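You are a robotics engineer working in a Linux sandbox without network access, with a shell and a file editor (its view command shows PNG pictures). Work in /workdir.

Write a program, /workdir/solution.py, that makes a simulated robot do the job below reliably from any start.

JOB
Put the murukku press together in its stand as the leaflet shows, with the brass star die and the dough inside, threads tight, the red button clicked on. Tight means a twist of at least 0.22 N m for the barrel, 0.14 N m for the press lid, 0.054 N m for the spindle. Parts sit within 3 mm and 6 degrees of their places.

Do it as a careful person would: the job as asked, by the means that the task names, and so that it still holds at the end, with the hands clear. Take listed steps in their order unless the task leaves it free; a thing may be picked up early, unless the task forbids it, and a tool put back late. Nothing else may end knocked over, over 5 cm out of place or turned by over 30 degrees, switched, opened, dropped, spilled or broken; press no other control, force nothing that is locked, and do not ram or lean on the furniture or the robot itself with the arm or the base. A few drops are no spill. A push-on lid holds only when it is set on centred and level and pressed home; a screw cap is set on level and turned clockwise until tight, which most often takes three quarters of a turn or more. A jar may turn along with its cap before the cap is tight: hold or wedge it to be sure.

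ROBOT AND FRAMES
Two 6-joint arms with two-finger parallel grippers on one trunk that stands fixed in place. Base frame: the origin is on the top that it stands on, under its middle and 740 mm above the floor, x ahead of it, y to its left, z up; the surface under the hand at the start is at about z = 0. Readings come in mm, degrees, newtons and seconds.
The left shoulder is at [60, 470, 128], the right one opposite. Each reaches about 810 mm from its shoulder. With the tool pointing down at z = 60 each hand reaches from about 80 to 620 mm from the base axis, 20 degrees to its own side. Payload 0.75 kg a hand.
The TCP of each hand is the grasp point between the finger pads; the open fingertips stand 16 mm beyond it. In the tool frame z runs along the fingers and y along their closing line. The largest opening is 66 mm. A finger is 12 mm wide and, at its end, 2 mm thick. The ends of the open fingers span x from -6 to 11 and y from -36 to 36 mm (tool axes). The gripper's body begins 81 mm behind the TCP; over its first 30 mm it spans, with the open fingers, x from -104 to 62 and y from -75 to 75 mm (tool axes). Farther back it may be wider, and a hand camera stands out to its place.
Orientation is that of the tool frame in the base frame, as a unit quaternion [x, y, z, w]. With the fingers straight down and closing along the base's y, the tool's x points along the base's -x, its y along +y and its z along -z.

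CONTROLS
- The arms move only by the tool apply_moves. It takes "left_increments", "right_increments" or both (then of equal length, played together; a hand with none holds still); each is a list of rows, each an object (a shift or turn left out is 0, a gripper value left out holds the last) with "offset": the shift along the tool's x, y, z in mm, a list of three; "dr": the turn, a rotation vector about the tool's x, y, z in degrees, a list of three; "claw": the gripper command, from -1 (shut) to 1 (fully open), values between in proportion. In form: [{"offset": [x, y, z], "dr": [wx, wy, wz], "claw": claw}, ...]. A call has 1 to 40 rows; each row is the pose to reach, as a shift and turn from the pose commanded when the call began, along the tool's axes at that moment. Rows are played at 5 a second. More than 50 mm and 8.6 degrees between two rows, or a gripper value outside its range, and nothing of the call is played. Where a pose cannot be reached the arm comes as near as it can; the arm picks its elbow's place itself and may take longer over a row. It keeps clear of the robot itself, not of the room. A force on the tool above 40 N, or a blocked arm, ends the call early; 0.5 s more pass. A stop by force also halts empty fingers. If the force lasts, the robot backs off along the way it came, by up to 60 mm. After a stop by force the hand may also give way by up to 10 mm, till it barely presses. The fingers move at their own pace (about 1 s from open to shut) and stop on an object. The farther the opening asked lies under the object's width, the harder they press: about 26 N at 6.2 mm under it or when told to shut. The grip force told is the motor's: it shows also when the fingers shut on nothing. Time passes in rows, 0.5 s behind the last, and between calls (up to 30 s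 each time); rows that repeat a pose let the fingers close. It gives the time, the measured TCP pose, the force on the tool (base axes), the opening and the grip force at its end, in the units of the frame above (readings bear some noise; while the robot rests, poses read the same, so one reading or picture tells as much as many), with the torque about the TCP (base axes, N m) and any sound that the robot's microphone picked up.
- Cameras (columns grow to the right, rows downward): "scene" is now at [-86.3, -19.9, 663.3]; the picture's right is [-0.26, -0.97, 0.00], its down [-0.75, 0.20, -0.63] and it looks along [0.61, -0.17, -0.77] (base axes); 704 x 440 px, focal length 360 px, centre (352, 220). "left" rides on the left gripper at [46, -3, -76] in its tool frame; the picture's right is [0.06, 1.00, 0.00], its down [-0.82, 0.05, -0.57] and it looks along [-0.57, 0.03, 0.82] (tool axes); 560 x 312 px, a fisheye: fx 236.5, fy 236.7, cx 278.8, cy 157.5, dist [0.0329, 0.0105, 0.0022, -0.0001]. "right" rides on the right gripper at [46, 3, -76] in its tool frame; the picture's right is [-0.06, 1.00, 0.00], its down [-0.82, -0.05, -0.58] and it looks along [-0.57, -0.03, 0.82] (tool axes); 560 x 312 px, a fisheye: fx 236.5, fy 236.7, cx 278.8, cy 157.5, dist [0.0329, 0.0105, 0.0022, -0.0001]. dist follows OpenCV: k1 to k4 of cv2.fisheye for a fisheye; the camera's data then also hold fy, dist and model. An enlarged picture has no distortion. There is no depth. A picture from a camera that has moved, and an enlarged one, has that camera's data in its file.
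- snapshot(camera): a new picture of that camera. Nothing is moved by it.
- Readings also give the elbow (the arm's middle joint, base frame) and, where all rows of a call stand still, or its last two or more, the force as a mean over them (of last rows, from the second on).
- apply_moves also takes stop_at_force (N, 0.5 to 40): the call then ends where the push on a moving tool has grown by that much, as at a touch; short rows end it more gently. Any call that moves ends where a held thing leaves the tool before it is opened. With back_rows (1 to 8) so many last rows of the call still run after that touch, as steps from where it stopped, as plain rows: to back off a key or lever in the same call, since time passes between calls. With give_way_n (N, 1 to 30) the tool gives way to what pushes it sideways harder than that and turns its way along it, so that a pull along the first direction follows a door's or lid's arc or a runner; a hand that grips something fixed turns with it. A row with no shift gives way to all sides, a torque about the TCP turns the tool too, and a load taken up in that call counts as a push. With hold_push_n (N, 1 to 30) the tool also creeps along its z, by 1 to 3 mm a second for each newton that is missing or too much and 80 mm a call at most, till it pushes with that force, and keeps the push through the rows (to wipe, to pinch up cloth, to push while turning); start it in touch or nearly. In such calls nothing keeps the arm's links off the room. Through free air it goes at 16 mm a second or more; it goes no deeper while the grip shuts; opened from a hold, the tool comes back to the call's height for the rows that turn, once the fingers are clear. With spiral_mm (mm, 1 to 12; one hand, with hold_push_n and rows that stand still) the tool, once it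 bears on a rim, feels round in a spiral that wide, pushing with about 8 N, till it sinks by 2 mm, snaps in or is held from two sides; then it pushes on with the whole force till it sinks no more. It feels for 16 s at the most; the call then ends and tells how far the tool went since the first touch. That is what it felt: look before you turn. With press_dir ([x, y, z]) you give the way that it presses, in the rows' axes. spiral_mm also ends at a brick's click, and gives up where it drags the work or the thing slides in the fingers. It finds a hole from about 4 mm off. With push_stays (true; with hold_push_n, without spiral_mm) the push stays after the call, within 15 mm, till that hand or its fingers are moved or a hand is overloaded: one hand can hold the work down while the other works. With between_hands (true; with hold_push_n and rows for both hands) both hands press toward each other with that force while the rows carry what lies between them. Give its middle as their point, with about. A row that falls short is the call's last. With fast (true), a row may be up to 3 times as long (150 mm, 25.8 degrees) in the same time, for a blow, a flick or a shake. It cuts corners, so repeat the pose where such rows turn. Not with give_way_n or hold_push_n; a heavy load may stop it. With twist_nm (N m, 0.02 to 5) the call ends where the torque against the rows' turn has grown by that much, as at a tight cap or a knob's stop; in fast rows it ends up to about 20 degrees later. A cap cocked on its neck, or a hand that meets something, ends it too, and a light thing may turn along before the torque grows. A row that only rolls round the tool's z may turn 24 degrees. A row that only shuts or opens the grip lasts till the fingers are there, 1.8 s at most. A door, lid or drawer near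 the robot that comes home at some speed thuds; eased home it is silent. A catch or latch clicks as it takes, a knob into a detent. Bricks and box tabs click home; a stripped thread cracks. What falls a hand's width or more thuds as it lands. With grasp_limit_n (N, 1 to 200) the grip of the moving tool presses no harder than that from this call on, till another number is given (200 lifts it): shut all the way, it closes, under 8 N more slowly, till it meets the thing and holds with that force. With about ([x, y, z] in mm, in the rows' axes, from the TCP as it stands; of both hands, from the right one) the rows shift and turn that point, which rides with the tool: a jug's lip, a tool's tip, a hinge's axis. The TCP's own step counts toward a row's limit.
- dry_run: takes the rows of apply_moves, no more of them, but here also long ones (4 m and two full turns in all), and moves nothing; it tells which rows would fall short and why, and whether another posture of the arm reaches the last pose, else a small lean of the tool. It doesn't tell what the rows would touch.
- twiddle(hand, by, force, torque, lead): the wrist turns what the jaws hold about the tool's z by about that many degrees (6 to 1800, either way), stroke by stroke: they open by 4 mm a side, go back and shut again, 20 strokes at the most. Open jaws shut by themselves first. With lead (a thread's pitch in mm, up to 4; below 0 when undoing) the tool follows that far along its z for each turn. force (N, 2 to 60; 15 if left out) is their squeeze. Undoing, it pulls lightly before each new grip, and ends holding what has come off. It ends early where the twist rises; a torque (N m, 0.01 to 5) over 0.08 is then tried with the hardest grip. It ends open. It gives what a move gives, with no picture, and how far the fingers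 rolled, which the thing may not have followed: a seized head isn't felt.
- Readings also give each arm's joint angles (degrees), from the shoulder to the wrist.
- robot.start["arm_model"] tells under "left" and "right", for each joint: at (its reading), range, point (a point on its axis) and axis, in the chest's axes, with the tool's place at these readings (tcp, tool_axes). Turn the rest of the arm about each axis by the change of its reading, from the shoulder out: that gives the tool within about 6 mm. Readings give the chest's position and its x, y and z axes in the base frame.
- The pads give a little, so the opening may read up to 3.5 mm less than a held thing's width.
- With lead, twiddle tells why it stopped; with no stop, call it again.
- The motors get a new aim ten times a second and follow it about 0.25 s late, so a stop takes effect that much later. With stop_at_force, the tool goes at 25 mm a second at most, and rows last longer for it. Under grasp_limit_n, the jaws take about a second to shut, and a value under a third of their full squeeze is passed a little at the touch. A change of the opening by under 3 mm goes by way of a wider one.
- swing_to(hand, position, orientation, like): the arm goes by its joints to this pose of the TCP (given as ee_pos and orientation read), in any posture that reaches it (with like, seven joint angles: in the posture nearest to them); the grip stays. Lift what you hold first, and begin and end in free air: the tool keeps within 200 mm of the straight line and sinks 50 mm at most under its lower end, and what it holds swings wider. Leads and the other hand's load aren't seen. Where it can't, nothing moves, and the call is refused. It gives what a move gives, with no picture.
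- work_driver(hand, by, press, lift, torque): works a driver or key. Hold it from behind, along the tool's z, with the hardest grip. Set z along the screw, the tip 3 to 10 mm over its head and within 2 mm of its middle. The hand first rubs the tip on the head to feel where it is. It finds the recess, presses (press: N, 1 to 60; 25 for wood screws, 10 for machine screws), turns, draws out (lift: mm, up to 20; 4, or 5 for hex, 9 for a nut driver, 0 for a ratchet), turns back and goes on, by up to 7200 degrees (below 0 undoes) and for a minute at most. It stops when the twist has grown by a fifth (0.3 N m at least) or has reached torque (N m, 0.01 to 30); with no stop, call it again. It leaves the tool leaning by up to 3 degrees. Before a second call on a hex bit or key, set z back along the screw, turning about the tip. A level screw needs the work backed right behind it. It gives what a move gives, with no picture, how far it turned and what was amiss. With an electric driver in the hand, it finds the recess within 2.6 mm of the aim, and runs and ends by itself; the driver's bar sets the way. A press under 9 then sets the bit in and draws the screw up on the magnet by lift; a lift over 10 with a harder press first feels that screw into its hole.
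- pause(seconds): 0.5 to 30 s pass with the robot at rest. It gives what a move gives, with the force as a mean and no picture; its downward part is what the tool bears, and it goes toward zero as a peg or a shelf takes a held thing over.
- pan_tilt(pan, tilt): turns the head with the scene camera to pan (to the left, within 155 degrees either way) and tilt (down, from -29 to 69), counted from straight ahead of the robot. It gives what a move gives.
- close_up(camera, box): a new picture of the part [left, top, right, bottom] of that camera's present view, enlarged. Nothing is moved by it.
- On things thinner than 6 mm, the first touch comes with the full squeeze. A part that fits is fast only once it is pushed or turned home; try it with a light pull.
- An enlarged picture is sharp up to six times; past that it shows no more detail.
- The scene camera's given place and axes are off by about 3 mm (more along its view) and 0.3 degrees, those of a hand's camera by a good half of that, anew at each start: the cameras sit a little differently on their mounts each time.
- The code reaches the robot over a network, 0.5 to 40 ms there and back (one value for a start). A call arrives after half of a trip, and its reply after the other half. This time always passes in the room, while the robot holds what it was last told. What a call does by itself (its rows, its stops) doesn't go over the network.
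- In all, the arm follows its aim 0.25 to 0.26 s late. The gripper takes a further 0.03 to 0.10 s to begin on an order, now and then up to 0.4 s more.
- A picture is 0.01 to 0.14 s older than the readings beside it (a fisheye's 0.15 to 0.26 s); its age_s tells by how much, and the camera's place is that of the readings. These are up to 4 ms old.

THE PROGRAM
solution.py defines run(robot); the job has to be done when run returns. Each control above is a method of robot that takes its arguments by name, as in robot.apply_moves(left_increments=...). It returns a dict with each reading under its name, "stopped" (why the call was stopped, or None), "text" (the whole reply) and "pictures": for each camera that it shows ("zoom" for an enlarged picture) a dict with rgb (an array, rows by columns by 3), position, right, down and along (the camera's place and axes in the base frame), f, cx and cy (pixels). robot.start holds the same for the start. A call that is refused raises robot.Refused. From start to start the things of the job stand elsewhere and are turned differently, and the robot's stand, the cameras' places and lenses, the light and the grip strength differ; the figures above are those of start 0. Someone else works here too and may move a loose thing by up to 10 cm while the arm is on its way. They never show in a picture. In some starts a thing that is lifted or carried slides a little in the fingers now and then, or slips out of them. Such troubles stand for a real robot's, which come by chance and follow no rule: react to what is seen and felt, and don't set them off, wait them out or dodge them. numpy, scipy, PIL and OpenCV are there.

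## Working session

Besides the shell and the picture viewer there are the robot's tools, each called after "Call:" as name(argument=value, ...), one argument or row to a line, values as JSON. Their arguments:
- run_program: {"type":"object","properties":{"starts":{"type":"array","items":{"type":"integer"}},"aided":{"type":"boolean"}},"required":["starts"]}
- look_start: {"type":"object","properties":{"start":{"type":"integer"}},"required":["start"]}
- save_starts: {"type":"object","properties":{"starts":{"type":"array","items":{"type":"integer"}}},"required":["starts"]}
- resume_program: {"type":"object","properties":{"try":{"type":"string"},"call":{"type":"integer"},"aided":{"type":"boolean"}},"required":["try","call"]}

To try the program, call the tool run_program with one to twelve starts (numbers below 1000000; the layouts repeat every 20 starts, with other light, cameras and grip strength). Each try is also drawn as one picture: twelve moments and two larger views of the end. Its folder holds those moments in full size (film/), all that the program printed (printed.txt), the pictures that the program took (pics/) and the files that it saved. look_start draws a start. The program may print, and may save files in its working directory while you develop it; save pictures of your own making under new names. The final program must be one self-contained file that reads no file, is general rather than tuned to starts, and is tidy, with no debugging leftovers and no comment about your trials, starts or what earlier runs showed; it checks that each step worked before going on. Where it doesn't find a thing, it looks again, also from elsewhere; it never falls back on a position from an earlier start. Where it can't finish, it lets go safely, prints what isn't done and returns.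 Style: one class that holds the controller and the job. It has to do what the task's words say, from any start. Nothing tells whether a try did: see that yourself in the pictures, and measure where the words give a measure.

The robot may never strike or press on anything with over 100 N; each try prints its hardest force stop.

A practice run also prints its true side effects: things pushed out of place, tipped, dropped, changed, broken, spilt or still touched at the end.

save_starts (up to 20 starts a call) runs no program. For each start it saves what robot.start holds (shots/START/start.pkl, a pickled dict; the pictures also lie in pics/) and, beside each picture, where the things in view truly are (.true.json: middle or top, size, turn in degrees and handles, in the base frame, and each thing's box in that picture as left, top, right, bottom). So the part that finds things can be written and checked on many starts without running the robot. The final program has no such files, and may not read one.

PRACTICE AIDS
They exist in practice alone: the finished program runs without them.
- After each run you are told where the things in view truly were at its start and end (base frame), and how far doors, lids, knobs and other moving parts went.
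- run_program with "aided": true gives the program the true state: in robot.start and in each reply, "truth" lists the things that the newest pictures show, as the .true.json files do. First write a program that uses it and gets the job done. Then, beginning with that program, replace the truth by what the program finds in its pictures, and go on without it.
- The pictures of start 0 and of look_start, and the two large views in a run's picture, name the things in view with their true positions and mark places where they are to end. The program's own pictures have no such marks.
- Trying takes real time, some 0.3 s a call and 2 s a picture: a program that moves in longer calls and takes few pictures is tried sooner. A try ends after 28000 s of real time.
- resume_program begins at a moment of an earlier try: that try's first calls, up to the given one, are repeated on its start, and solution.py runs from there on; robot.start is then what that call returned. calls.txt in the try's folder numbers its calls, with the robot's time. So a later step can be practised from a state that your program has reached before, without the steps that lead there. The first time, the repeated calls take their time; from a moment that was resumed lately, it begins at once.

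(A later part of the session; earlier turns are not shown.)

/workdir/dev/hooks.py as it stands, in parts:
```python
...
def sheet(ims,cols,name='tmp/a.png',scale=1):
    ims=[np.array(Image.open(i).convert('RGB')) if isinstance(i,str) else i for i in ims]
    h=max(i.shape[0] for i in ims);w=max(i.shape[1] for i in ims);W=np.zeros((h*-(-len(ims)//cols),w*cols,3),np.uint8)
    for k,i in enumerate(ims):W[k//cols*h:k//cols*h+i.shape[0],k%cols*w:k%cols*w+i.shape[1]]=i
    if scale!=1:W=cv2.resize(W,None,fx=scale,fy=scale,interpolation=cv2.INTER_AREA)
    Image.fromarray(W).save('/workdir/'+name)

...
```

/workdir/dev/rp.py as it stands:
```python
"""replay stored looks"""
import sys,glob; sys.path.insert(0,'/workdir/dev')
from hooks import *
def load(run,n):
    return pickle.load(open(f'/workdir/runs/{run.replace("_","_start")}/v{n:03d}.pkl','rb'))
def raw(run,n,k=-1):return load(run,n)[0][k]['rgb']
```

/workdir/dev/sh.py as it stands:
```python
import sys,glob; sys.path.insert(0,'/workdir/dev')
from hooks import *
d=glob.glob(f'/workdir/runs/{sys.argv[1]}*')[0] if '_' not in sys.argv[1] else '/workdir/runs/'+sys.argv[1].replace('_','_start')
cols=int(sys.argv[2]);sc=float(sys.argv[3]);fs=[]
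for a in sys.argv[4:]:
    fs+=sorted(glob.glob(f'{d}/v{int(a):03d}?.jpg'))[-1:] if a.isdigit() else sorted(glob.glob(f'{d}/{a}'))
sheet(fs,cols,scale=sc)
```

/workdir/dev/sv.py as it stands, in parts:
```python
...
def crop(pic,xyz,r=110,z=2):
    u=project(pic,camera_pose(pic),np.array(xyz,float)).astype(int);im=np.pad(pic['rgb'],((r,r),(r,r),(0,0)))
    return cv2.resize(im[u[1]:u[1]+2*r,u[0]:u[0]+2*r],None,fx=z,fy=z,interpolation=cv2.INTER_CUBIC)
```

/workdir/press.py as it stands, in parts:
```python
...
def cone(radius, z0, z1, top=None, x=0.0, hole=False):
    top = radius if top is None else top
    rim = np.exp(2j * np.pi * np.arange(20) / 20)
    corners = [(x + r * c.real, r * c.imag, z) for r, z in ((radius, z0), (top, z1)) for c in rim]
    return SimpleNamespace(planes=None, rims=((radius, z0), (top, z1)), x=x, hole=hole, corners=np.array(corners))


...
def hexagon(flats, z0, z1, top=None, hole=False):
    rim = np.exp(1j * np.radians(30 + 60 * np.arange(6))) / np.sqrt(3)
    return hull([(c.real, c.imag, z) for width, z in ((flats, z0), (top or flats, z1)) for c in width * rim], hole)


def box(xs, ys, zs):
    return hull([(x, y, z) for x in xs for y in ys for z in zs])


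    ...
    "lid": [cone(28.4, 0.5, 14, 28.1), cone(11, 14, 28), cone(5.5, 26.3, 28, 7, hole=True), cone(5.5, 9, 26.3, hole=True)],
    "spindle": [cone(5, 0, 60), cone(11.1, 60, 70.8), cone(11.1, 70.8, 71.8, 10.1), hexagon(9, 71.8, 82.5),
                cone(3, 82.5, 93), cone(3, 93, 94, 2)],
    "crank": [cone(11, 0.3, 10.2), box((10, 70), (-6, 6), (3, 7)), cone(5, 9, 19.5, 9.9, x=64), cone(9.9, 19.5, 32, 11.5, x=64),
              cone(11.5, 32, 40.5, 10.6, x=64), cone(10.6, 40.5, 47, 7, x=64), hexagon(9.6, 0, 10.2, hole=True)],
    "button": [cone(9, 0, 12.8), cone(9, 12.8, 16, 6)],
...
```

```bash
cd /workdir; for r in 022_start2 022_start4 022_start18 021_start17 021_start5 021_start13; do echo == $r; sed -n '/FLATS/,$p' runs/$r/log.txt | sed 's/stops so far: [0-9], the hardest at [0-9]* N//' | cut -c1-170 | grep -vE 'bear 3 ' | tail -22; done; grep -E ' spindle dH' runs/022_start{2,4,18}/looks.txt | grep -v crank: | cut -c1-200 | tail -5
```

```text
== 022_start2
c506 t870 v131 FLATS {'flats': (np.float64(0.875968992248062), 129)} 24.8 T[395.0, 80.0] z[143.0, 237.0] y-93 t0
c506 t870 v131 PLAN crank direct 6.25 right [ 50.  32.  51.  31.  57. -42.] pitch 50
c517 t896 v134 took F[-1.3, -0.1, -5.9] Mz-0.05 w21.5 [441.3 -359.9 46.4] tilt 0.2,0.9 yaw 91  crank:T[437.0, -326.0] z[44.0, 91.0] y93 t0
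c536 t918 v138 fed F[1.8, 1.1, 3.0] Mz0.0 w21.5 [398.2 80.9 232.5] tilt -0.2,-0.1 yaw 85  crank:T[398.0, 114.0] z[230.0, 278.0] y85 t1
c624 t1009 v159   bear 4 F[-1.8, -1.7, 7.9] Mz0.03 w19.6 [396.3 80.5 218.7] tilt 0.6,-0.5 yaw 65 
c625 t1010 v159   bear 6 F[-2.2, -3.0, 11.3] Mz0.1 w19.6 [398.3 81.8 217.9] tilt 0.8,-1.0 yaw 65 
c626 t1011 v159   bear 8 F[-1.7, -3.7, 13.9] Mz0.07 w19.6 [401.1 82.6 217.1] tilt 0.9,-1.5 yaw 64 
c628 t1013 v160   bear 0 F[-1.0, -2.1, 3.4] Mz0.01 w19.6 [397.3 80.7 216.7] tilt 1.4,-1.4 yaw 65 
c632 t1016 v161 CHECK crank (array([-0.2, -0.3,  0.5]), np.float64(0.634546996851183)) T[403.0, 113.0] z[215.0, 263.0] y76 t1
c632 t1016 v161 PLAN button direct 5.24 right [58. 35. 40.  2. 65. -2.] pitch 40
c645 t1032 v166 took F[-1.8, 0.2, -4.5] Mz-0.01 w16.6 [315.3 -245.9 49.8] tilt -1.5,1.2 yaw 0  button:T[312.0, -243.0] z[46.0, 62.0] y-106 t0
c657 t1052 v169   bear 2 F[2.0, 4.4, 3.9] Mz-0.07 w16.6 [396.8 79.7 226.2] tilt 0.6,0.6 yaw -70 
c658 t1052 v170 fed F[2.0, 4.4, 3.9] Mz-0.07 w16.6 [397.7 80.4 227.5] tilt 0.5,0.2 yaw -70  button:T[394.0, 80.0] z[229.0, 245.0] y-176 t1
c660 t1055 v170   bear 0 F[-1.0, -0.9, 2.1] Mz0.01 w16.6 [398.1 79.9 226.2] tilt 0.5,0.4 yaw -70 
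c664 t1058 v171 CHECK button (array([-0. ,  0.2, -1.7]), np.float64(1.3021258123084432)) T[394.0, 81.0] z[227.0, 243.0] y-176 t0
c664 t1058 v171 recover [(None, 65.8), (None, 31.8)]
The press is put together.
c667 t1070 v171 END cpu 256
== 022_start4
c555 t904 v149 fed F[6.4, -8.1, 3.7] Mz-0.08 w21.5 [391.8 79.8 233.8] tilt -0.4,0.3 yaw -33  crank:T[423.0, 60.0] z[230.0, 284.0] y-34 t5
c649 t998 v171   bear 4 F[-2.8, 1.2, 6.5] Mz0.1 w19.8 [393.5 80.6 214.9] tilt 0.8,-2.0 yaw -12 
c650 t999 v171   bear 6 F[-1.7, 0.4, 10.4] Mz0.05 w19.8 [395.1 79.7 214.8] tilt 0.3,-2.5 yaw -12 
c651 t1000 v171   bear 8 F[-1.2, 0.6, 14.0] Mz-0.09 w19.8 [396.9 78.6 214.7] tilt -0.6,-3.0 yaw -13 
c653 t1003 v172   bear 0 F[-1.5, 1.4, 5.9] Mz-0.07 w19.8 [397.6 77.2 214.9] tilt -0.1,-3.8 yaw -14 
c657 t1006 v173 CHECK crank (array([-2.1, -0.1,  0.9]), np.float64(2.204616632493999)) T[427.0, 70.0] z[214.0, 262.0] y-17 t1
c666 t1016 v174 survey cpu 247 stand [392.8 80.8 12.0] tilt 0.0,-0.0 yaw 30 T[396.0, 80.0] z[12.0, 40.0] y-90 t0 | button [ 463. -194.   12.]
c666 t1016 v174 PLAN button direct 4.68 right [59. 34. 41.  1. 64. -2.] pitch 40
c683 t1037 v181 took F[-1.4, -1.0, -4.8] Mz-0.05 w16.8 [456.9 -196.1 38.0] tilt 1.2,1.8 yaw 0  button:T[460.0, -196.0] z[38.0, 54.0] y176 t1
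c693 t1052 v183   bear 2 F[-1.2, -2.6, 3.0] Mz0.06 w16.8 [391.8 79.6 227.5] tilt 0.2,0.7 yaw -60 heard: snap
c694 t1052 v184 fed F[-1.2, -2.6, 3.0] Mz0.06 w16.8 [392.5 80.7 225.7] tilt -0.2,0.3 yaw -59 heard: snap button:T[394.0, 78.0] z[227.0, 243.0] y115 t0
c696 t1055 v184   bear 5 F[-3.0, -6.5, 7.4] Mz0.06 w16.8 [392.8 81.6 225.5] tilt -0.3,0.1 yaw -59 
c697 t1056 v184   bear 7 F[0.4, -1.3, 13.7] Mz0.03 w16.8 [392.9 81.8 225.5] tilt -0.3,0.1 yaw -59 
c698 t1057 v184   bear 9 F[-4.7, -8.9, 11.7] Mz0.06 w16.8 [393.0 82.1 225.5] tilt -0.3,0.2 yaw -59 
c699 t1059 v184   bear 11 F[-0.7, -2.2, 19.8] Mz0.03 w16.8 [393.0 82.4 225.3] tilt -0.3,0.1 yaw -59 
c700 t1060 v184   bear 13 F[0.0, -1.6, 23.6] Mz0.09 w16.8 [393.3 82.5 224.5] tilt -0.3,0.1 yaw -59 
c701 t1061 v184   bear 15 F[-1.4, -3.5, 27.0] Mz0.05 w16.8 [393.6 83.3 224.6] tilt -0.3,-0.1 yaw -59 
c703 t1064 v185   bear 0 F[4.5, 7.6, 9.8] Mz0.04 w16.8 [393.1 80.8 225.7] tilt 0.6,1.3 yaw -60 
c707 t1066 v186 CHECK button (array([ 0.1,  0.3, -1.1]), np.float64(0.8764713919491045)) T[395.0, 80.0] z[227.0, 243.0] y117 t0
c707 t1066 v186 recover [(None, 65.5), (None, 31.8)]
The press is put together.
c710 t1078 v186 END cpu 260
== 022_start18
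c881 t1279 v252 PLAN crank RELAY 1.20 left [72. 23. 93. -0. 54.  2.] pitch 10
c885 t1296 v253 look_round crank [230.4 21.6 11.7] tilt -0.0,0.0 yaw 54 T[249.0, 47.0] z[12.0, 59.0] y56 t0
c885 t1296 v253 TROUBLE Trouble('the crank is not where it was') ['fit:1539', 'put_in:1380', 'take:1288']
the crank is not where it was
c885 t1296 v253 recover [(None, 44.7), (None, 66.2)]
c887 t1302 v253 PLAN crank direct 2.15 left [52. 19. 60. -7. 82. 21.] pitch 20
c896 t1314 v256 took F[0.2, 0.2, -4.8] Mz-0.02 w21.7 [230.0 20.7 47.1] tilt 0.4,0.7 yaw 56  crank:T[248.0, 48.0] z[45.0, 93.0] y56 t0
c909 t1329 v260 fed F[-7.2, 8.0, -5.7] Mz0.06 w21.7 [397.3 78.0 230.8] tilt 0.5,-0.4 yaw 150  crank:T[368.0, 94.0] z[229.0, 277.0] y150 t1
c919 t1340 v262   bear 4 F[0.1, -0.1, 7.5] Mz-0.07 w21.7 [396.6 79.6 216.4] tilt 0.1,-0.9 yaw 149 
c920 t1341 v262   bear 6 F[-0.2, 2.7, 11.6] Mz-0.11 w21.7 [396.7 79.5 216.2] tilt 0.1,-0.9 yaw 149 
c921 t1342 v262   bear 8 F[-3.3, 5.2, 14.2] Mz-0.13 w21.7 [396.8 79.5 216.1] tilt 0.1,-1.1 yaw 149 
c923 t1345 v263   bear 0 F[-1.5, 4.0, 2.8] Mz0.06 w21.7 [396.2 79.5 216.3] tilt 0.1,-0.5 yaw 149 
c927 t1347 v264 CHECK crank (array([ 1. , -0.3, -1.4]), np.float64(4.641662798751084)) T[365.0, 96.0] z[207.0, 264.0] y151 t7
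c927 t1347 v264 PLAN button direct 2.71 left [49. 10. 75.  1. 65. -1.] pitch 30
c938 t1365 v268 took F[0.5, 0.1, -3.8] Mz0.06 w17.1 [423.8 -41.5 41.0] tilt 2.2,-0.7 yaw 6  button:T[424.0, -41.0] z[41.0, 57.0] y-86 t1
c947 t1380 v270   bear 2 F[0.7, 0.5, 4.2] Mz-0.06 w17.1 [396.5 79.2 227.1] tilt 0.1,0.0 yaw -40 
c948 t1380 v271 fed F[0.7, 0.5, 4.2] Mz-0.06 w17.1 [395.9 79.6 227.5] tilt 0.0,0.0 yaw -40  button:T[395.0, 79.0] z[228.0, 244.0] y-132 t2
c950 t1383 v271   bear 0 F[2.6, -1.6, 9.0] Mz-0.12 w17.1 [396.0 79.8 226.8] tilt -0.1,-0.1 yaw -40 
c954 t1385 v272 CHECK button (array([ 0.2, -0.3,  0.8]), np.float64(0.8835967457798218)) T[395.0, 79.0] z[227.0, 243.0] y-132 t0
c954 t1385 v272 recover [(None, 32.1), (None, 66.2)]
The press is put together.
c957 t1396 v272 END cpu 388
== 021_start17
== 021_start5
== 021_start13
runs/022_start18/looks.txt:v105 c401 l spindle dH [ 0.1  0.1 -0.1] 0.2d spindle:1.00/538 rest 0.94 [396.4 79.4 146.0] tilt -0.0,-0.0 yaw 30 T[395.0, 80.0] z[146.0, 240.0] y154 t0
runs/022_start18/looks.txt:v106 c411 l spindle dH [ 0.8 -0.2 -1.5] 0.5d spindle:0.96/739 rest 0.90 [397.3 78.2 140.8] tilt 0.1,-0.2 yaw 30 T[395.0, 80.0] z[143.0, 237.0] y-90 t0
runs/022_start18/looks.txt:v269 c941 l spindle dH [ 1.3  2.3 -0.1] 0.4d spindle:0.88/211 button:0.99/218 rest 0.92 held [398.9 85.3 266.6] tilt -0.3,0.1 yaw -40 T[398.0, 85.0] z[265.0, 282.0] y-132 t2
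runs/022_start18/looks.txt:v270 c945 l spindle dH [ 0.6 -0.2 -1.8] 0.1d spindle:1.00/158 button:1.00/163 rest 0.91 held [397.3 78.8 240.3] tilt -0.3,0.2 yaw -40 T[396.0, 78.0] z[241.0, 258.0] y-132 t2
runs/022_start18/looks.txt:v271 c948 l spindle dH [-0.6  0.2  0.3] 0.2d spindle:0.95/106 button:1.00/163 rest 0.96 held [395.9 79.6 227.5] tilt 0.0,0.0 yaw -40 T[395.0, 79.0] z[228.0, 244.0] y-132 t2
```

```bash
cd /workdir; sed -n '/c716/,$p' runs/022_start18/log.txt | cut -c1-170 | head -30; cat dev/fitshape.py | head -60
```

```text
c716 t1076 v203 TROUBLE Trouble('the crank does not go onto the hexagon') ['fit:1539', 'put_in:1395', 'seat_crank:1442']
the crank does not go onto the hexagon
c716 t1076 v203 recover [('crank', 19.4), (None, 66.2)]
c723 t1092 v205   bear 2 F[1.2, 3.6, 10.4] Mz-0.29 w19.5 [206.1 38.6 14.1] tilt -0.7,0.2 yaw 0 
c724 t1094 v205   bear 0 F[0.0, 4.0, 11.0] Mz-0.27 w19.5 [206.1 38.6 14.2] tilt -0.7,0.2 yaw 0 
c728 t1096 v206 PLAN crank direct 2.32 left [52. 19. 60. -7. 82. 21.] pitch 20
c739 t1113 v210 took F[-0.7, -1.0, -4.7] Mz0.04 w21.6 [209.1 39.9 53.5] tilt 3.1,2.9 yaw 12  crank:T[246.0, 49.0] z[46.0, 93.0] y19 t0
c861 t1235 v248 fed F[-1.3, 0.4, 5.7] Mz0.01 w18.7 [397.1 78.4 238.2] tilt -0.4,0.7 yaw -30  crank:T[435.0, 57.0] z[234.0, 284.0] y-20 t2
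c861 t1235 v248 TROUBLE Trouble('the crank does not go into the spindle') ['fit:1539', 'put_in:1391', 'feed:1339']
the crank does not go into the spindle
c861 t1235 v248 recover [('crank', 18.7), (None, 66.2)]
c869 t1257 v250   bear 2 F[-2.8, -3.0, 12.1] Mz0.03 w18.7 [211.8 11.5 16.8] tilt -0.8,0.6 yaw 49 
c870 t1258 v250   bear 0 F[-3.1, -2.4, 10.5] Mz0.07 w18.7 [211.8 11.5 16.8] tilt -0.9,0.6 yaw 49 
c874 t1261 v251 PLAN crank direct 2.16 left [52. 19. 60. -7. 82. 21.] pitch 20
c879 t1273 v252 look_round crank [314.1 117.2 11.8] tilt -0.0,0.0 yaw -136 T[249.0, 47.0] z[12.0, 59.0] y56 t0
c879 t1273 v252 TROUBLE Trouble('the crank is not where it was') ['fit:1539', 'put_in:1380', 'take:1288']
the crank is not where it was
c879 t1273 v252 recover [(None, 43.6), (None, 66.2)]
c881 t1279 v252 PLAN crank RELAY 1.20 left [72. 23. 93. -0. 54.  2.] pitch 10
c885 t1296 v253 look_round crank [230.4 21.6 11.7] tilt -0.0,0.0 yaw 54 T[249.0, 47.0] z[12.0, 59.0] y56 t0
c885 t1296 v253 TROUBLE Trouble('the crank is not where it was') ['fit:1539', 'put_in:1380', 'take:1288']
the crank is not where it was
c885 t1296 v253 recover [(None, 44.7), (None, 66.2)]
c887 t1302 v253 PLAN crank direct 2.15 left [52. 19. 60. -7. 82. 21.] pitch 20
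c896 t1314 v256 took F[0.2, 0.2, -4.8] Mz-0.02 w21.7 [230.0 20.7 47.1] tilt 0.4,0.7 yaw 56  crank:T[248.0, 48.0] z[45.0, 93.0] y56 t0
c909 t1329 v260 fed F[-7.2, 8.0, -5.7] Mz0.06 w21.7 [397.3 78.0 230.8] tilt 0.5,-0.4 yaw 150  crank:T[368.0, 94.0] z[229.0, 277.0] y150 t1
c917 t1338 v261   bear 3 F[1.1, -0.4, 2.9] Mz-0.09 w21.7 [396.3 79.7 216.3] tilt 0.3,-1.0 yaw 149 
c919 t1340 v262   bear 4 F[0.1, -0.1, 7.5] Mz-0.07 w21.7 [396.6 79.6 216.4] tilt 0.1,-0.9 yaw 149 
c920 t1341 v262   bear 6 F[-0.2, 2.7, 11.6] Mz-0.11 w21.7 [396.7 79.5 216.2] tilt 0.1,-0.9 yaw 149 
c921 t1342 v262   bear 8 F[-3.3, 5.2, 14.2] Mz-0.13 w21.7 [396.8 79.5 216.1] tilt 0.1,-1.1 yaw 149 
from rp import *
def cost(pic,cam,bodies,screens,reach=0.7):
    poses={n:product(c) for n,(s,c) in bodies.items()};tot=[]
    for n,(s,c) in bodies.items():
        oth=[(bodies[o][0],poses[o],-.15) for o in bodies if o!=n]+[(a,product(b),m) for a,b,m in screens]
        P,D=visible_edges(pic,cam,s,poses[n],oth,spacing=5)
        if len(P)<5:continue
        sc=pic['f']/np.linalg.norm(P-cam[:3,3],axis=1).mean();u,N=edge_normals(pic,cam,P,D);o,st=nearest_edges(pic,u,N,max(2,reach*sc))
        e=np.where(st>0,np.minimum(np.abs(o/sc),.3),.3);tot.append(e)
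    return np.concatenate(tot).mean() if tot else .3
def descend(views,build,par,steps,rounds=2):
    """views: (pic,cam,{name:chain},screens)"""
    def total(p):
        S=build(p);t=0
        for pic,cam,chains,screens in views:
            B={n:(S[n],c) for n,c in chains.items()};_fit([pic],[cam],B,screens,(1,.6,.4,.4));t+=cost(pic,cam,B,screens)
        return t/len(views)
    total(par);best=total(par);print('start',best)
    for r in range(rounds):
        for k,d in steps.items():
            for sgn in(1,-1):
                moved=False
                while True:
                    q=dict(par);q[k]=round(q[k]+sgn*d,3);c=total(q)
                    if c<best-1e-4:best,par,moved=c,q,True
                    else:break
                if moved:break
            total(par)
        print(r,round(best,4),par,flush=True)
    return par
from hooks import _fit
```

```bash
cd /workdir; ls runs/022_start18/film runs/022_start18/pics | head -40; cat runs/022_start18/printed.txt | tail; ls runs/022_start18/pics | tail -5; grep -h 'heard' runs/022_start*/replies.txt | sort | uniq -c
```

```text
runs/022_start18/film:
00_0s.png
01_39s.png
02_93s.png
03_138s.png
04_209s.png
05_330s.png
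06_468s.png
07_731s.png
08_858s.png
09_1007s.png
10_1244s.png
11_1396s.png

runs/022_start18/pics:
000_left.json
000_left.png
000_right.json
000_right.png
000_scene.json
000_scene.png
003_zoom.json
003_zoom.png
006_zoom.json
006_zoom.png
008_scene.json
008_scene.png
009_zoom.json
009_zoom.png
010_zoom.json
010_zoom.png
011_zoom.json
011_zoom.png
012_zoom.json
012_zoom.png
013_zoom.json
013_zoom.png
014_zoom.json
014_zoom.png
015_left.json
994_zoom.png
998_left.json
998_left.png
999_zoom.json
999_zoom.png
      3 heard: snap
      1 heard: thud
```

```bash
cd /workdir; grep -n -B25 'heard' runs/022_start18/replies.txt | grep -E 'apply|heard' | cut -c1-100;  grep -n -B25 'heard' runs/022_start2/replies.txt | grep -E 'apply|heard' | cut -c1-100; python3 dev/sh.py 022_18 3 0.9 261 262 263 264 271 272; python3 -c "
from PIL import Image
im=Image.open('runs/022_start18/film.png');print(im.size)
w,h=im.size;im.crop((0,h*55//100,w,h)).save('tmp/b.png')"
```

```text
13341-949 apply_moves {'left_increments': 3} time: 1381.8
13364:heard: snap
9302-659 apply_moves {'right_increments': 3} time: 1053.9
9325:heard: snap
(1280, 1000)
```

View /workdir/tmp/a.png

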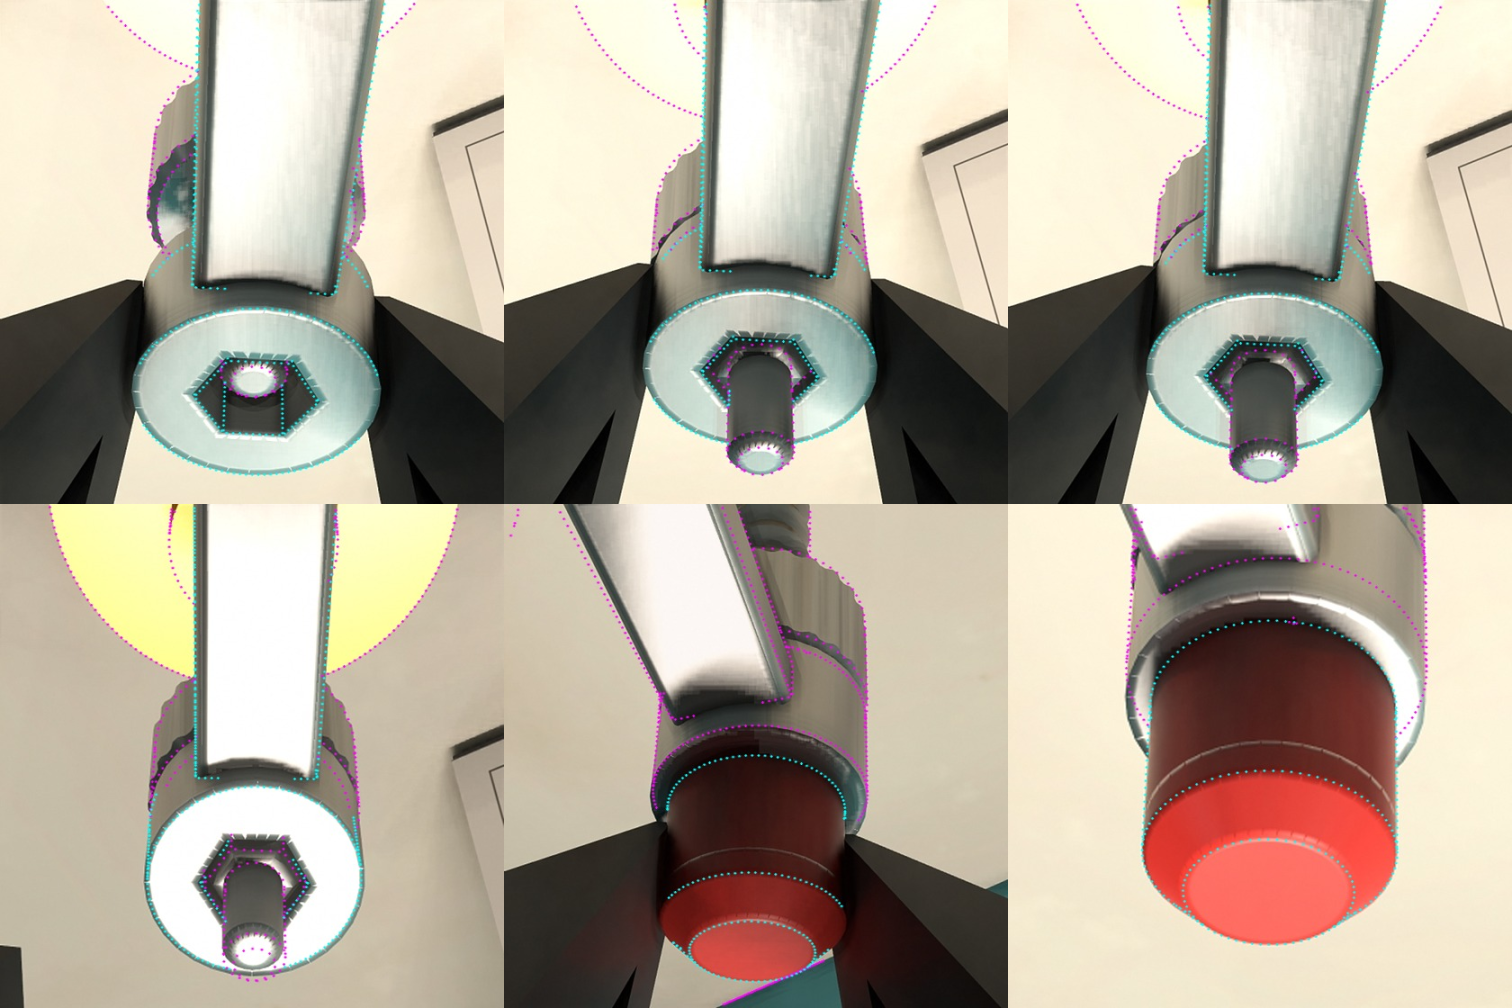

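View /workdir/tmp/b.png

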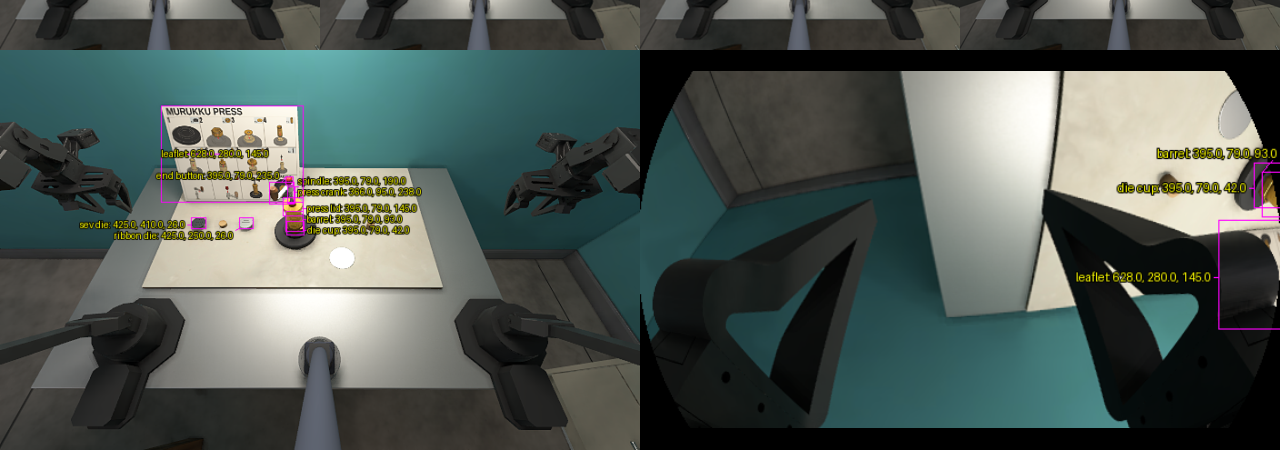

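```bash
cd /workdir
cat > /tmp/x.py <<'E'
import sys; sys.path.insert(0,'/workdir/dev')
from rp import *
out=[]
for run in ('022_18','022_2','022_16','022_4'):
    L=[l for l in open(f'/workdir/runs/{run.replace("_","_start")}/looks.txt') if ' lid:' in l]
    a=[l for l in L if ' lid dH' in l][1];b=[l for l in L if ' barrel dH' in l][1]
    for l in(a,b):
        n=int(l.split()[0][1:]);print(run,l[:150]);out.append(glob.glob(f'/workdir/runs/{run.replace("_","_start")}/v{n:03d}?.jpg')[-1] if 0 else sorted(glob.glob(f'/workdir/runs/{run.replace("_","_start")}/v{n:03d}?.jpg'))[-1])
out.append(raw('022_8',110))
sheet(out,3)
E
python3 /tmp/x.py
```

```text
022_18 v66 c237 l lid dH [-0.9 -0.5  0.5] 0.9d lid:0.96/789 rest 0.96 [193.3 146.7 11.4] tilt -22.5,-0.0 yaw -98 T[187.0, 147.0] z[-5.0, 53.0] y58 t24

022_18 v70 c250 l barrel dH [ 1.   0.4 -2.4] 1.0d barrel:0.94/130 lid:0.96/595 rest 0.87 held [397.6 79.7 140.3] tilt 0.7,0.4 yaw 1 T[396.0, 80.0] z[142.0, 1
022_2 v64 c231 l lid dH [-0.7  1.1  2. ] 0.5d lid:0.96/813 rest 0.83 [198.2 -155.9 14.5] tilt -0.0,-0.4 yaw -3 T[196.0, -156.0] z[12.0, 40.0] y47 t0

022_2 v71 c252 l barrel dH [-0.2 -0.2 -0.2] 0.1d barrel:0.98/132 lid:0.98/600 rest 0.86 held [397.3 80.9 142.2] tilt -0.2,0.0 yaw 30 T[394.0, 80.0] z[144.0,
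022_16 v69 c246 l lid dH [-0.5  0.3  0.2] 0.1d lid:0.94/798 rest 0.97 [152.7 61.5 11.6] tilt 0.0,0.1 yaw -2 T[149.0, 60.0] z[12.0, 40.0] y-27 t0

022_16 v72 c259 l barrel dH [ 0.5 -0.  -1.8] 1.1d barrel:1.00/129 lid:0.96/591 rest 0.88 held [350.2 33.0 143.1] tilt 0.6,0.7 yaw 2 T[345.0, 30.0] z[145.0, 1
022_4 v84 c300 r lid dH [ 0.4 -0.7  1.1] 0.4d lid:0.96/772 rest 0.92 [384.4 -360.8 17.4] tilt 0.2,0.9 yaw -0 T[385.0, -357.0] z[12.0, 40.0] y101 t0

022_4 v87 c315 r barrel dH [ 0.7  0.  -0.1] 0.2d barrel:1.00/80 lid:0.97/585 rest 0.68 held [392.5 80.5 140.9] tilt 1.4,2.3 yaw 10 T[395.0, 80.0] z[139.0, 1
```

View /workdir/tmp/a.png

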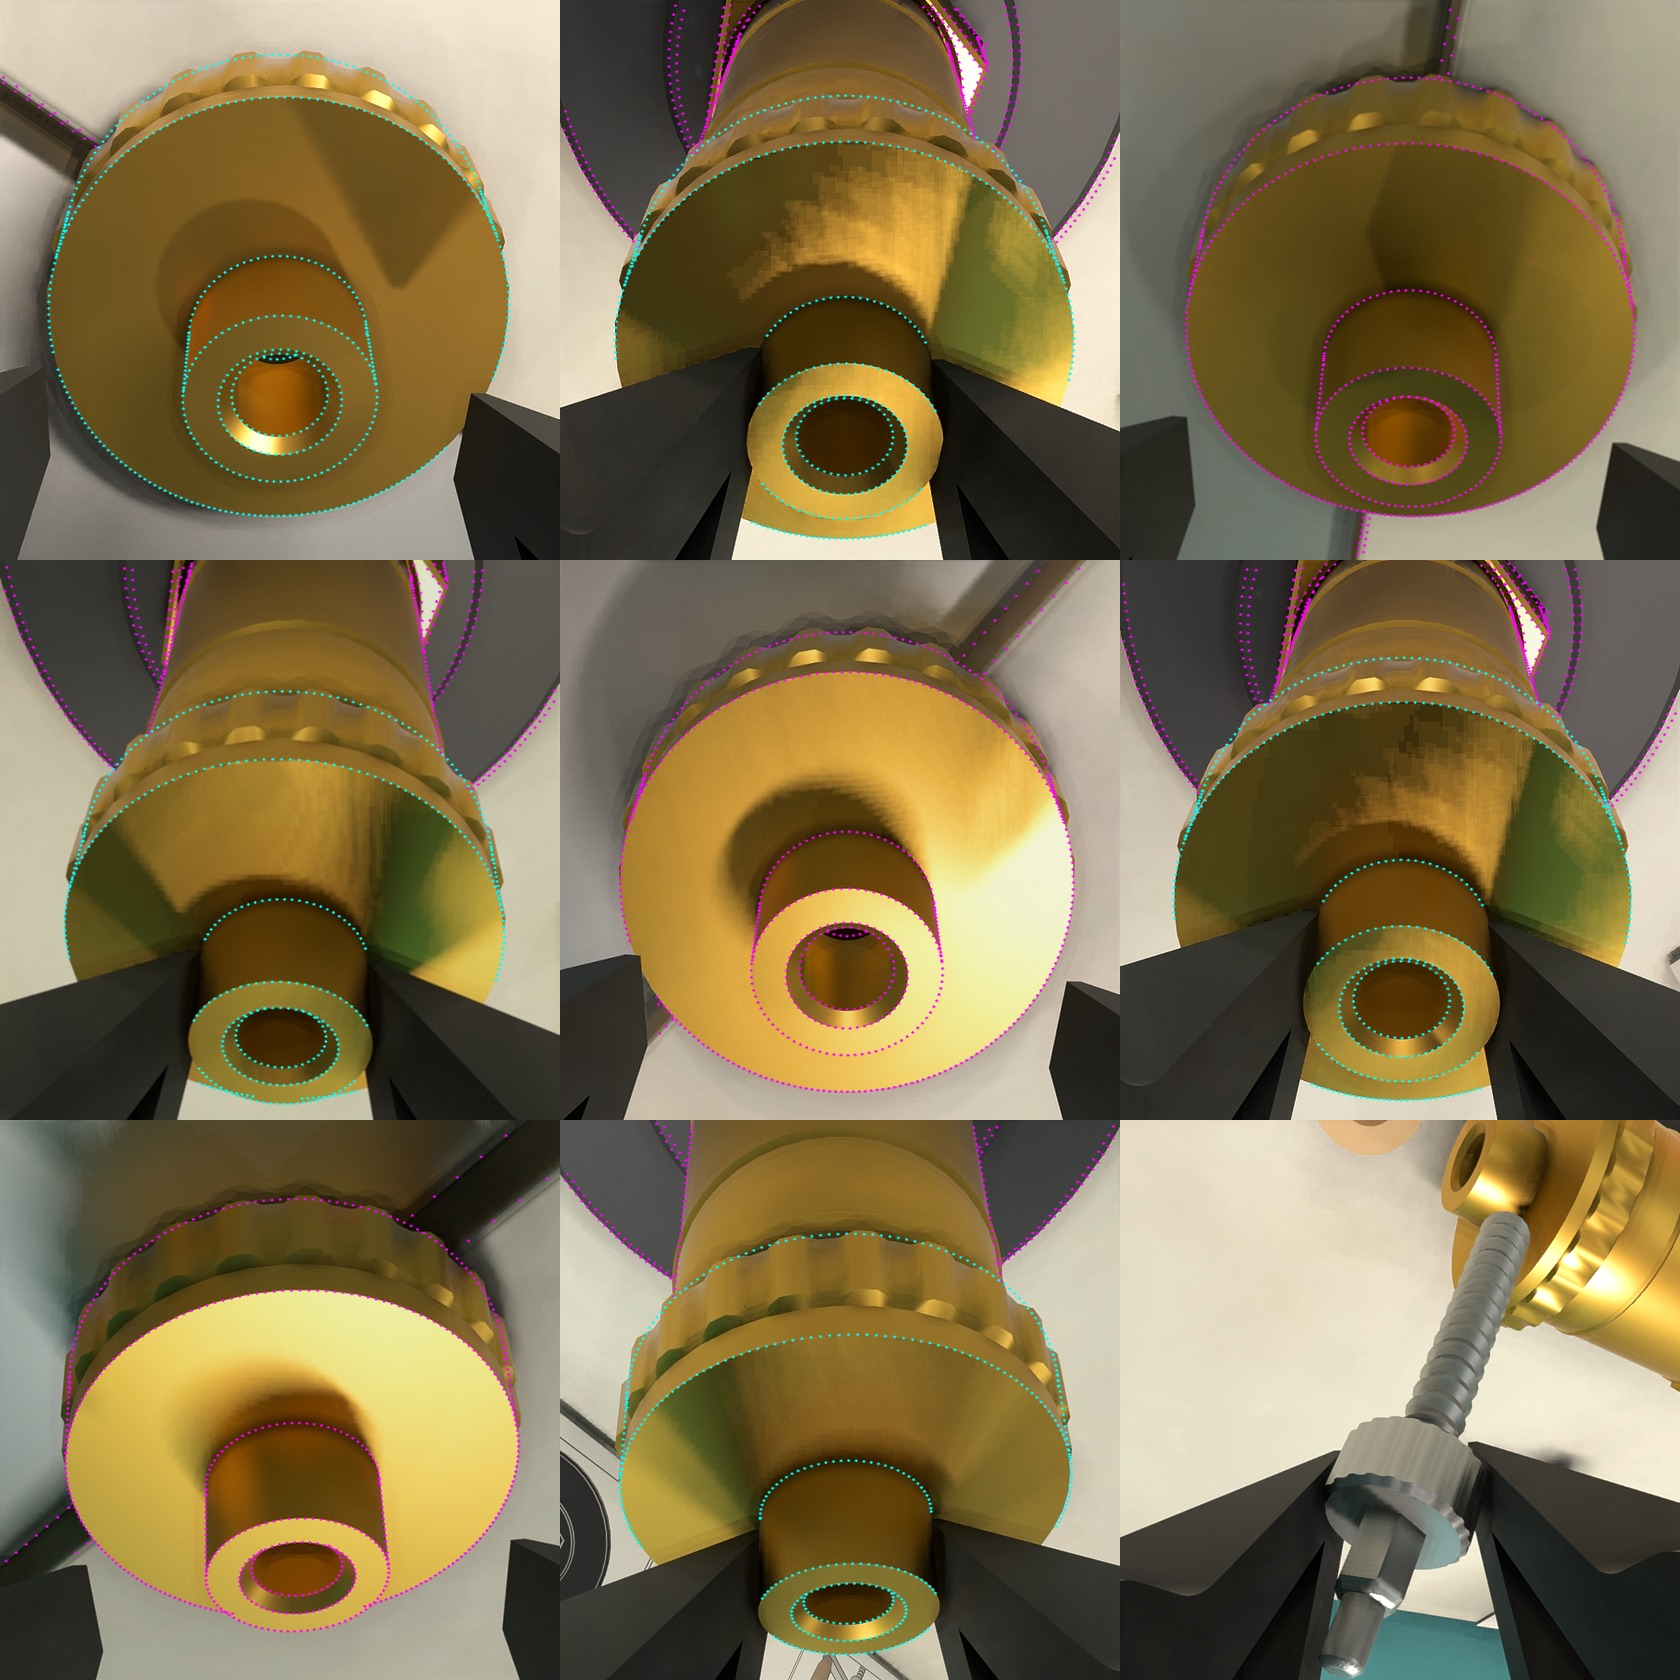

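```bash
cd /workdir; python3 - <<'E'
import re
s=open('press.py').read()
s=s.replace('''    "spindle": [cone(5, 0, 60), cone(11.1, 60, 70.8), cone(11.1, 70.8, 71.8, 10.1), hexagon(9, 71.8, 82.5),
                cone(3, 82.5, 93), cone(3, 93, 94, 2)],
    "crank": [cone(11, 0.3, 10.2), box((10, 70), (-6, 6), (3, 7)), cone(5, 9, 19.5, 9.9, x=64), cone(9.9, 19.5, 32, 11.5, x=64),
              cone(11.5, 32, 40.5, 10.6, x=64), cone(10.6, 40.5, 47, 7, x=64), hexagon(9.6, 0, 10.2, hole=True)],''',
'''    "spindle": [cone(5, 0, 60.5), cone(11.1, 60.5, 71), cone(11.1, 71, 72, 10), hexagon(9, 72, 82.4),
                hexagon(9, 82.4, 84, 7), cone(3, 84, 93), cone(3, 93, 94, 2)],
    "crank": [cone(11, 0.1, 11.9), box((10, 70), (-6, 6), (4, 8)), cone(5, 9, 19.5, 9.9, x=64),
              cone(9.9, 19.5, 32, 11.5, x=64), cone(11.5, 32, 40.5, 10.6, x=64), cone(10.6, 40.5, 47, 7, x=64),
              hexagon(9.9, 0, 11.9, hole=True)],''')
open('press.py','w').write(s)
E
sed -n 1,26p runs/022_start14/replies.txt | cut -c1-200; grep -c . runs/022_start14/looks.txt; grep -E 'crank' runs/022_start1/looks.txt | cut -c1-200 | head -20; grep -E ' crank dH' runs/022_start{2,4,16,18}/looks.txt | cut -c1-180 | head -24
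```

```text
1 apply_moves {'left_increments': 36} time: 7.9
left_ee_pos: [298.8, 480.1, 239.0]
left_orientation: [0.001, 0.996, -0.012, 0.088]
left_wrist_force: [4.5, -0.7, 3.6]
left_torque: [0.01, 0.07, 0.08]
left_gripper_width: 66.1
left_grip_force: 0.0
left_joint angles: [-4.2, -29.3, 0.0, 116.1, 2.1, 83.3, -4.4]
left_elbow: [-35.3, 466.0, 421.5]
right_ee_pos: [325.9, -261.7, 275.4]
right_orientation: [-0.001, 1.0, -0.007, -0.008]
right_wrist_force: [0.1, -0.4, -0.4]
right_torque: [0.03, 0.05, 0.05]
right_gripper_width: 66.0
right_grip_force: 0.0
right_joint angles: [38.1, -2.7, 0.0, 84.2, 0.0, 99.7, 38.0]
right_elbow: [92.5, -441.9, 426.5]
left joints allow a turn about the tool's z of: [170.0, -180.0]
chest position: [0.1, 0.1, 127.7]
chest axes: [[1.0, 0.0, 0.0], [0.0, 1.0, 0.0], [0.0, 0.0, 1.0]]
head pan, tilt: [-1.5, 47.9]
3 apply_moves {'right_increments': 23} time: 13.7
left_ee_pos: [297.9, 480.0, 238.3]
left_orientation: [0.001, 0.996, -0.012, 0.088]
left_wrist_force: [4.0, -0.4, 3.0]
left_torque: [0.02, 0.03, 0.08]
137
v112 c425 r crank dH [-0.5  0.2  1.3] 0.2d crank:0.80/616 rest 0.92 [543.0 -216.4 13.4] tilt -0.7,-0.7 yaw -107 T[534.0, -247.0] z[12.0, 59.0] y-108 t0
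v113 c427 r crank dH [-0.6 -1.   1.2] 0.3d crank:0.89/436 rest 0.00 [543.0 -216.4 13.4] tilt -0.7,-0.7 yaw -107 T[534.0, -247.0] z[12.0, 59.0] y-108 t0
v114 c429 r crank dH [0. 0. 0.] 0.0d crank:0.00/11 rest 0.00  T[534.0, -247.0] z[12.0, 59.0] y-108 t0
v116 c443 r crank dH [-0.5  0.3  2. ] 0.1d crank:0.80/623 rest 0.90 [542.5 -216.5 14.1] tilt -0.8,-0.6 yaw -107 T[534.0, -247.0] z[12.0, 59.0] y-108 t0
v117 c445 r crank dH [-0.9 -1.2  1.7] 0.1d crank:0.88/425 rest 0.00 [542.5 -216.5 14.1] tilt -0.8,-0.6 yaw -107 T[534.0, -247.0] z[12.0, 59.0] y-108 t0
v118 c447 r crank dH [0. 0. 0.] 0.0d crank:0.00/10 rest 0.00  T[534.0, -247.0] z[12.0, 59.0] y-108 t0
v120 c461 r crank dH [0.2 0.6 1.1] 0.2d crank:0.80/623 rest 0.92 [543.1 -217.0 13.6] tilt -0.5,-0.7 yaw -108 T[534.0, -247.0] z[12.0, 59.0] y-108 t0
v121 c463 r crank dH [-0.9 -2.1  1.9] 0.1d crank:0.87/433 rest 0.00 [543.1 -217.0 13.6] tilt -0.5,-0.7 yaw -108 T[534.0, -247.0] z[12.0, 59.0] y-108 t0
v122 c465 r crank dH [0. 0. 0.] 0.0d crank:0.10/10 rest 0.00  T[534.0, -247.0] z[12.0, 59.0] y-108 t0
v124 c479 r crank dH [-0.2  1.   0.7] 0.2d crank:0.79/613 rest 0.90 [542.4 -216.5 13.5] tilt -0.7,-0.7 yaw -107 T[534.0, -247.0] z[12.0, 59.0] y-108 t0
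v125 c481 r crank dH [-0.9 -0.1  0.8] 0.2d crank:0.91/433 rest 0.00 [542.4 -216.5 13.5] tilt -0.7,-0.7 yaw -107 T[534.0, -247.0] z[12.0, 59.0] y-108 t0
v126 c483 r crank dH [0. 0. 0.] 0.0d crank:0.09/46 rest 0.00  T[534.0, -247.0] z[12.0, 59.0] y-108 t0
v128 c497 r crank dH [0.3 0.7 0.3] 0.1d crank:0.80/619 rest 0.91 [542.8 -216.8 13.0] tilt -0.7,-0.6 yaw -107 T[534.0, -247.0] z[12.0, 59.0] y-108 t0
v129 c499 r crank dH [-0.6 -1.8  2.2] 0.2d crank:0.90/443 rest 0.00 [542.8 -216.8 13.0] tilt -0.7,-0.6 yaw -107 T[534.0, -247.0] z[12.0, 59.0] y-108 t0
v130 c501 r crank dH [0. 0. 0.] 0.0d crank:0.00/9 rest 0.00  T[534.0, -247.0] z[12.0, 59.0] y-108 t0
v132 c515 r crank dH [0.2 0.4 0.3] 0.1d crank:0.83/610 rest 0.92 [542.7 -216.8 12.9] tilt -0.7,-0.6 yaw -108 T[534.0, -247.0] z[12.0, 59.0] y-108 t0
v133 c517 r crank dH [-0.2 -0.3  0.4] 0.1d crank:0.89/430 rest 0.00 [542.7 -216.8 12.9] tilt -0.7,-0.6 yaw -108 T[534.0, -247.0] z[12.0, 59.0] y-108 t0
v134 c519 r crank dH [0. 0. 0.] 0.0d crank:0.00/10 rest 0.00  T[534.0, -247.0] z[12.0, 59.0] y-108 t0
runs/022_start2/looks.txt:v132 c511 r crank dH [-0.8 -1.9 -0.9] 0.6d crank:0.82/587 rest 0.75 [441.7 -360.9 14.2] tilt 0.1,1.1 yaw 91 T[438.0, -326.0] z[12.0, 59.0] y91 t0
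runs/022_start2/looks.txt:v133 c513 r crank dH [-0.6 -1.6  0.6] 0.2d crank:0.90/403 rest 0.77 [441.7 -360.9 14.2] tilt 0.1,1.1 yaw 91 T[438.0, -326.0] z[12.0, 59.0] y91 t0
runs/022_start2/looks.txt:v134 c515 r crank dH [-0.8 -0.5 -0.7] 0.2d crank:0.88/465 rest 0.84 [441.7 -360.9 14.2] tilt 0.1,1.1 yaw 91 T[438.0, -326.0] z[12.0, 59.0] y91 t0
runs/022_start2/looks.txt:v161 c632 r crank dH [ 3.9  4.  -0.7] 1.0d crank:0.61/466 rest 0.76 [397.6 80.2 215.6] tilt 0.3,0.6 yaw 63 T[403.0, 113.0] z[215.0, 263.0] y76 t1
runs/022_start4/looks.txt:v134 c511 r crank dH [ 0.4 -0.  -0.4] 0.4d crank:0.76/320 rest 0.87 [365.1 -45.0 11.7] tilt -6.2,-1.3 yaw -96 T[364.0, -78.0] z[12.0, 59.0] y-96 t0
runs/022_start4/looks.txt:v135 c513 r crank dH [ 0.5  0.1 -1.4] 0.1d crank:0.80/246 rest 0.00 [365.1 -45.0 11.7] tilt -6.2,-1.3 yaw -96 T[364.0, -78.0] z[12.0, 59.0] y-96 t0
runs/022_start4/looks.txt:v136 c515 r crank dH [ 0.5  0.1 -0.7] 0.3d crank:0.72/199 rest 0.00 [365.1 -45.0 11.7] tilt -6.2,-1.3 yaw -96 T[364.0, -78.0] z[12.0, 59.0] y-96 t0
runs/022_start4/looks.txt:v137 c517 r crank dH [ 0.9 -1.5 -1.5] 0.3d crank:0.71/242 rest 0.00 [365.1 -45.0 11.7] tilt -6.2,-1.3 yaw -96 T[364.0, -78.0] z[12.0, 59.0] y-96 t0
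runs/022_start4/looks.txt:v138 c519 r crank dH [0.4 1.  0.1] 0.4d crank:0.80/223 rest 0.00 [365.1 -45.0 11.7] tilt -6.2,-1.3 yaw -96 T[364.0, -78.0] z[12.0, 59.0] y-96 t0
runs/022_start4/looks.txt:v141 c532 r crank dH [-0.   1.1 -1.3] 0.3d crank:0.76/296 rest 0.96 [213.1 65.1 13.9] tilt 0.8,0.2 yaw -58 T[235.0, 39.0] z[12.0, 59.0] y-58 t0
runs/022_start4/looks.txt:v142 c536 l crank dH [-3.5 -0.6  1.6] 0.4d crank:0.84/666 rest 0.82 [212.2 66.4 14.6] tilt 1.1,-2.2 yaw -58 T[235.0, 39.0] z[12.0, 59.0] y-58 t0
runs/022_start4/looks.txt:v143 c538 l crank dH [-0.8  0.1  0.6] 0.1d crank:0.97/426 rest 0.65 [212.2 66.4 14.6] tilt 1.1,-2.2 yaw -58 T[235.0, 39.0] z[12.0, 59.0] y-58 t0
runs/022_start4/looks.txt:v144 c540 l crank dH [-1.5  0.3 -0.1] 0.1d crank:0.97/400 rest 0.88 [212.2 66.4 14.6] tilt 1.1,-2.2 yaw -58 T[235.0, 39.0] z[12.0, 59.0] y-58 t0
runs/022_start4/looks.txt:v173 c657 l crank dH [2.4 0.2 0.8] 0.5d crank:0.72/602 rest 0.78 [390.0 80.8 215.9] tilt 2.2,-0.3 yaw -17 T[427.0, 70.0] z[214.0, 262.0] y-17 t1
runs/022_start16/looks.txt:v118 c435 r crank dH [ 1.6 -1.3  0.9] 0.4d crank:0.77/594 rest 0.84 [365.9 -263.0 12.7] tilt 1.1,-0.5 yaw -89 T[359.0, -300.0] z[12.0, 59.0] y-89 t0
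runs/022_start16/looks.txt:v119 c437 r crank dH [ 0.5 -0.6  0.6] 0.3d crank:0.97/396 rest 0.00 [365.9 -263.0 12.7] tilt 1.1,-0.5 yaw -89 T[359.0, -300.0] z[12.0, 59.0] y-89 t0
runs/022_start16/looks.txt:v120 c439 r crank dH [-0.6 -0.2 -2.2] 0.6d crank:0.71/188 rest 0.00 [365.9 -263.0 12.7] tilt 1.1,-0.5 yaw -89 T[359.0, -300.0] z[12.0, 59.0] y-89 t0
runs/022_start16/looks.txt:v121 c441 r crank dH [ 1.8  0.2 -0.1] 0.3d crank:0.69/193 rest 0.97 [365.9 -263.0 12.7] tilt 1.1,-0.5 yaw -89 T[359.0, -300.0] z[12.0, 59.0] y-89 t0
runs/022_start16/looks.txt:v122 c443 r crank dH [-0.2  1.5  0.2] 0.2d crank:0.89/242 rest 0.98 [365.9 -263.0 12.7] tilt 1.1,-0.5 yaw -89 T[359.0, -300.0] z[12.0, 59.0] y-89 t0
runs/022_start16/looks.txt:v133 c489 r crank dH [0. 0. 0.] 0.0d crank:0.30/401 rest 0.97  T[205.0, -22.0] z[9.0, 37.0] y41 t87
runs/022_start16/looks.txt:v135 c503 r crank dH [ 1.  -0.6  1. ] 0.1d crank:0.83/601 rest 0.76 [170.5 -26.6 25.3] tilt 38.6,-42.2 yaw 40 T[205.0, -22.0] z[9.0, 37.0] y41 t87
runs/022_start16/looks.txt:v136 c505 r crank dH [ 0.3 -0.9  0.2] 0.1d crank:0.88/391 rest 0.05 [168.9 -25.0 25.2] tilt 38.2,-42.6 yaw 40 T[205.0, -22.0] z[9.0, 37.0] y41 t87
runs/022_start16/looks.txt:v137 c507 r crank dH [-2.8  0.2 -2.1] 0.5d crank:0.83/377 rest 0.98 [168.9 -25.0 25.2] tilt 38.2,-42.6 yaw 40 T[205.0, -22.0] z[9.0, 37.0] y41 t87
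runs/022_start16/looks.txt:v138 c509 r crank dH [0. 0. 0.] 0.0d crank:0.41/395 rest 0.98  T[205.0, -22.0] z[9.0, 37.0] y41 t87
```

```bash
cd /workdir; python3 dev/sh.py 022_1 3 0.8 112 113 114 v114a.jpg 126 v112a.jpg; python3 dev/sh.py 022_4 3 0.8 134 135 138 139 141 v134a.jpg; cp tmp/a.png tmp/b.png;  python3 dev/sh.py 022_1 3 0.8 112 113 114 126 v112a.jpg; grep 'PLAN crank' runs/022_start1/log.txt | head -2
```

```text
c420 t697 v111 PLAN crank direct 5.14 right [57. 34. 42.  4. 64. -7.] pitch 40
c440 t730 v115 PLAN crank direct 5.13 right [57. 34. 42.  4. 64. -7.] pitch 40
```

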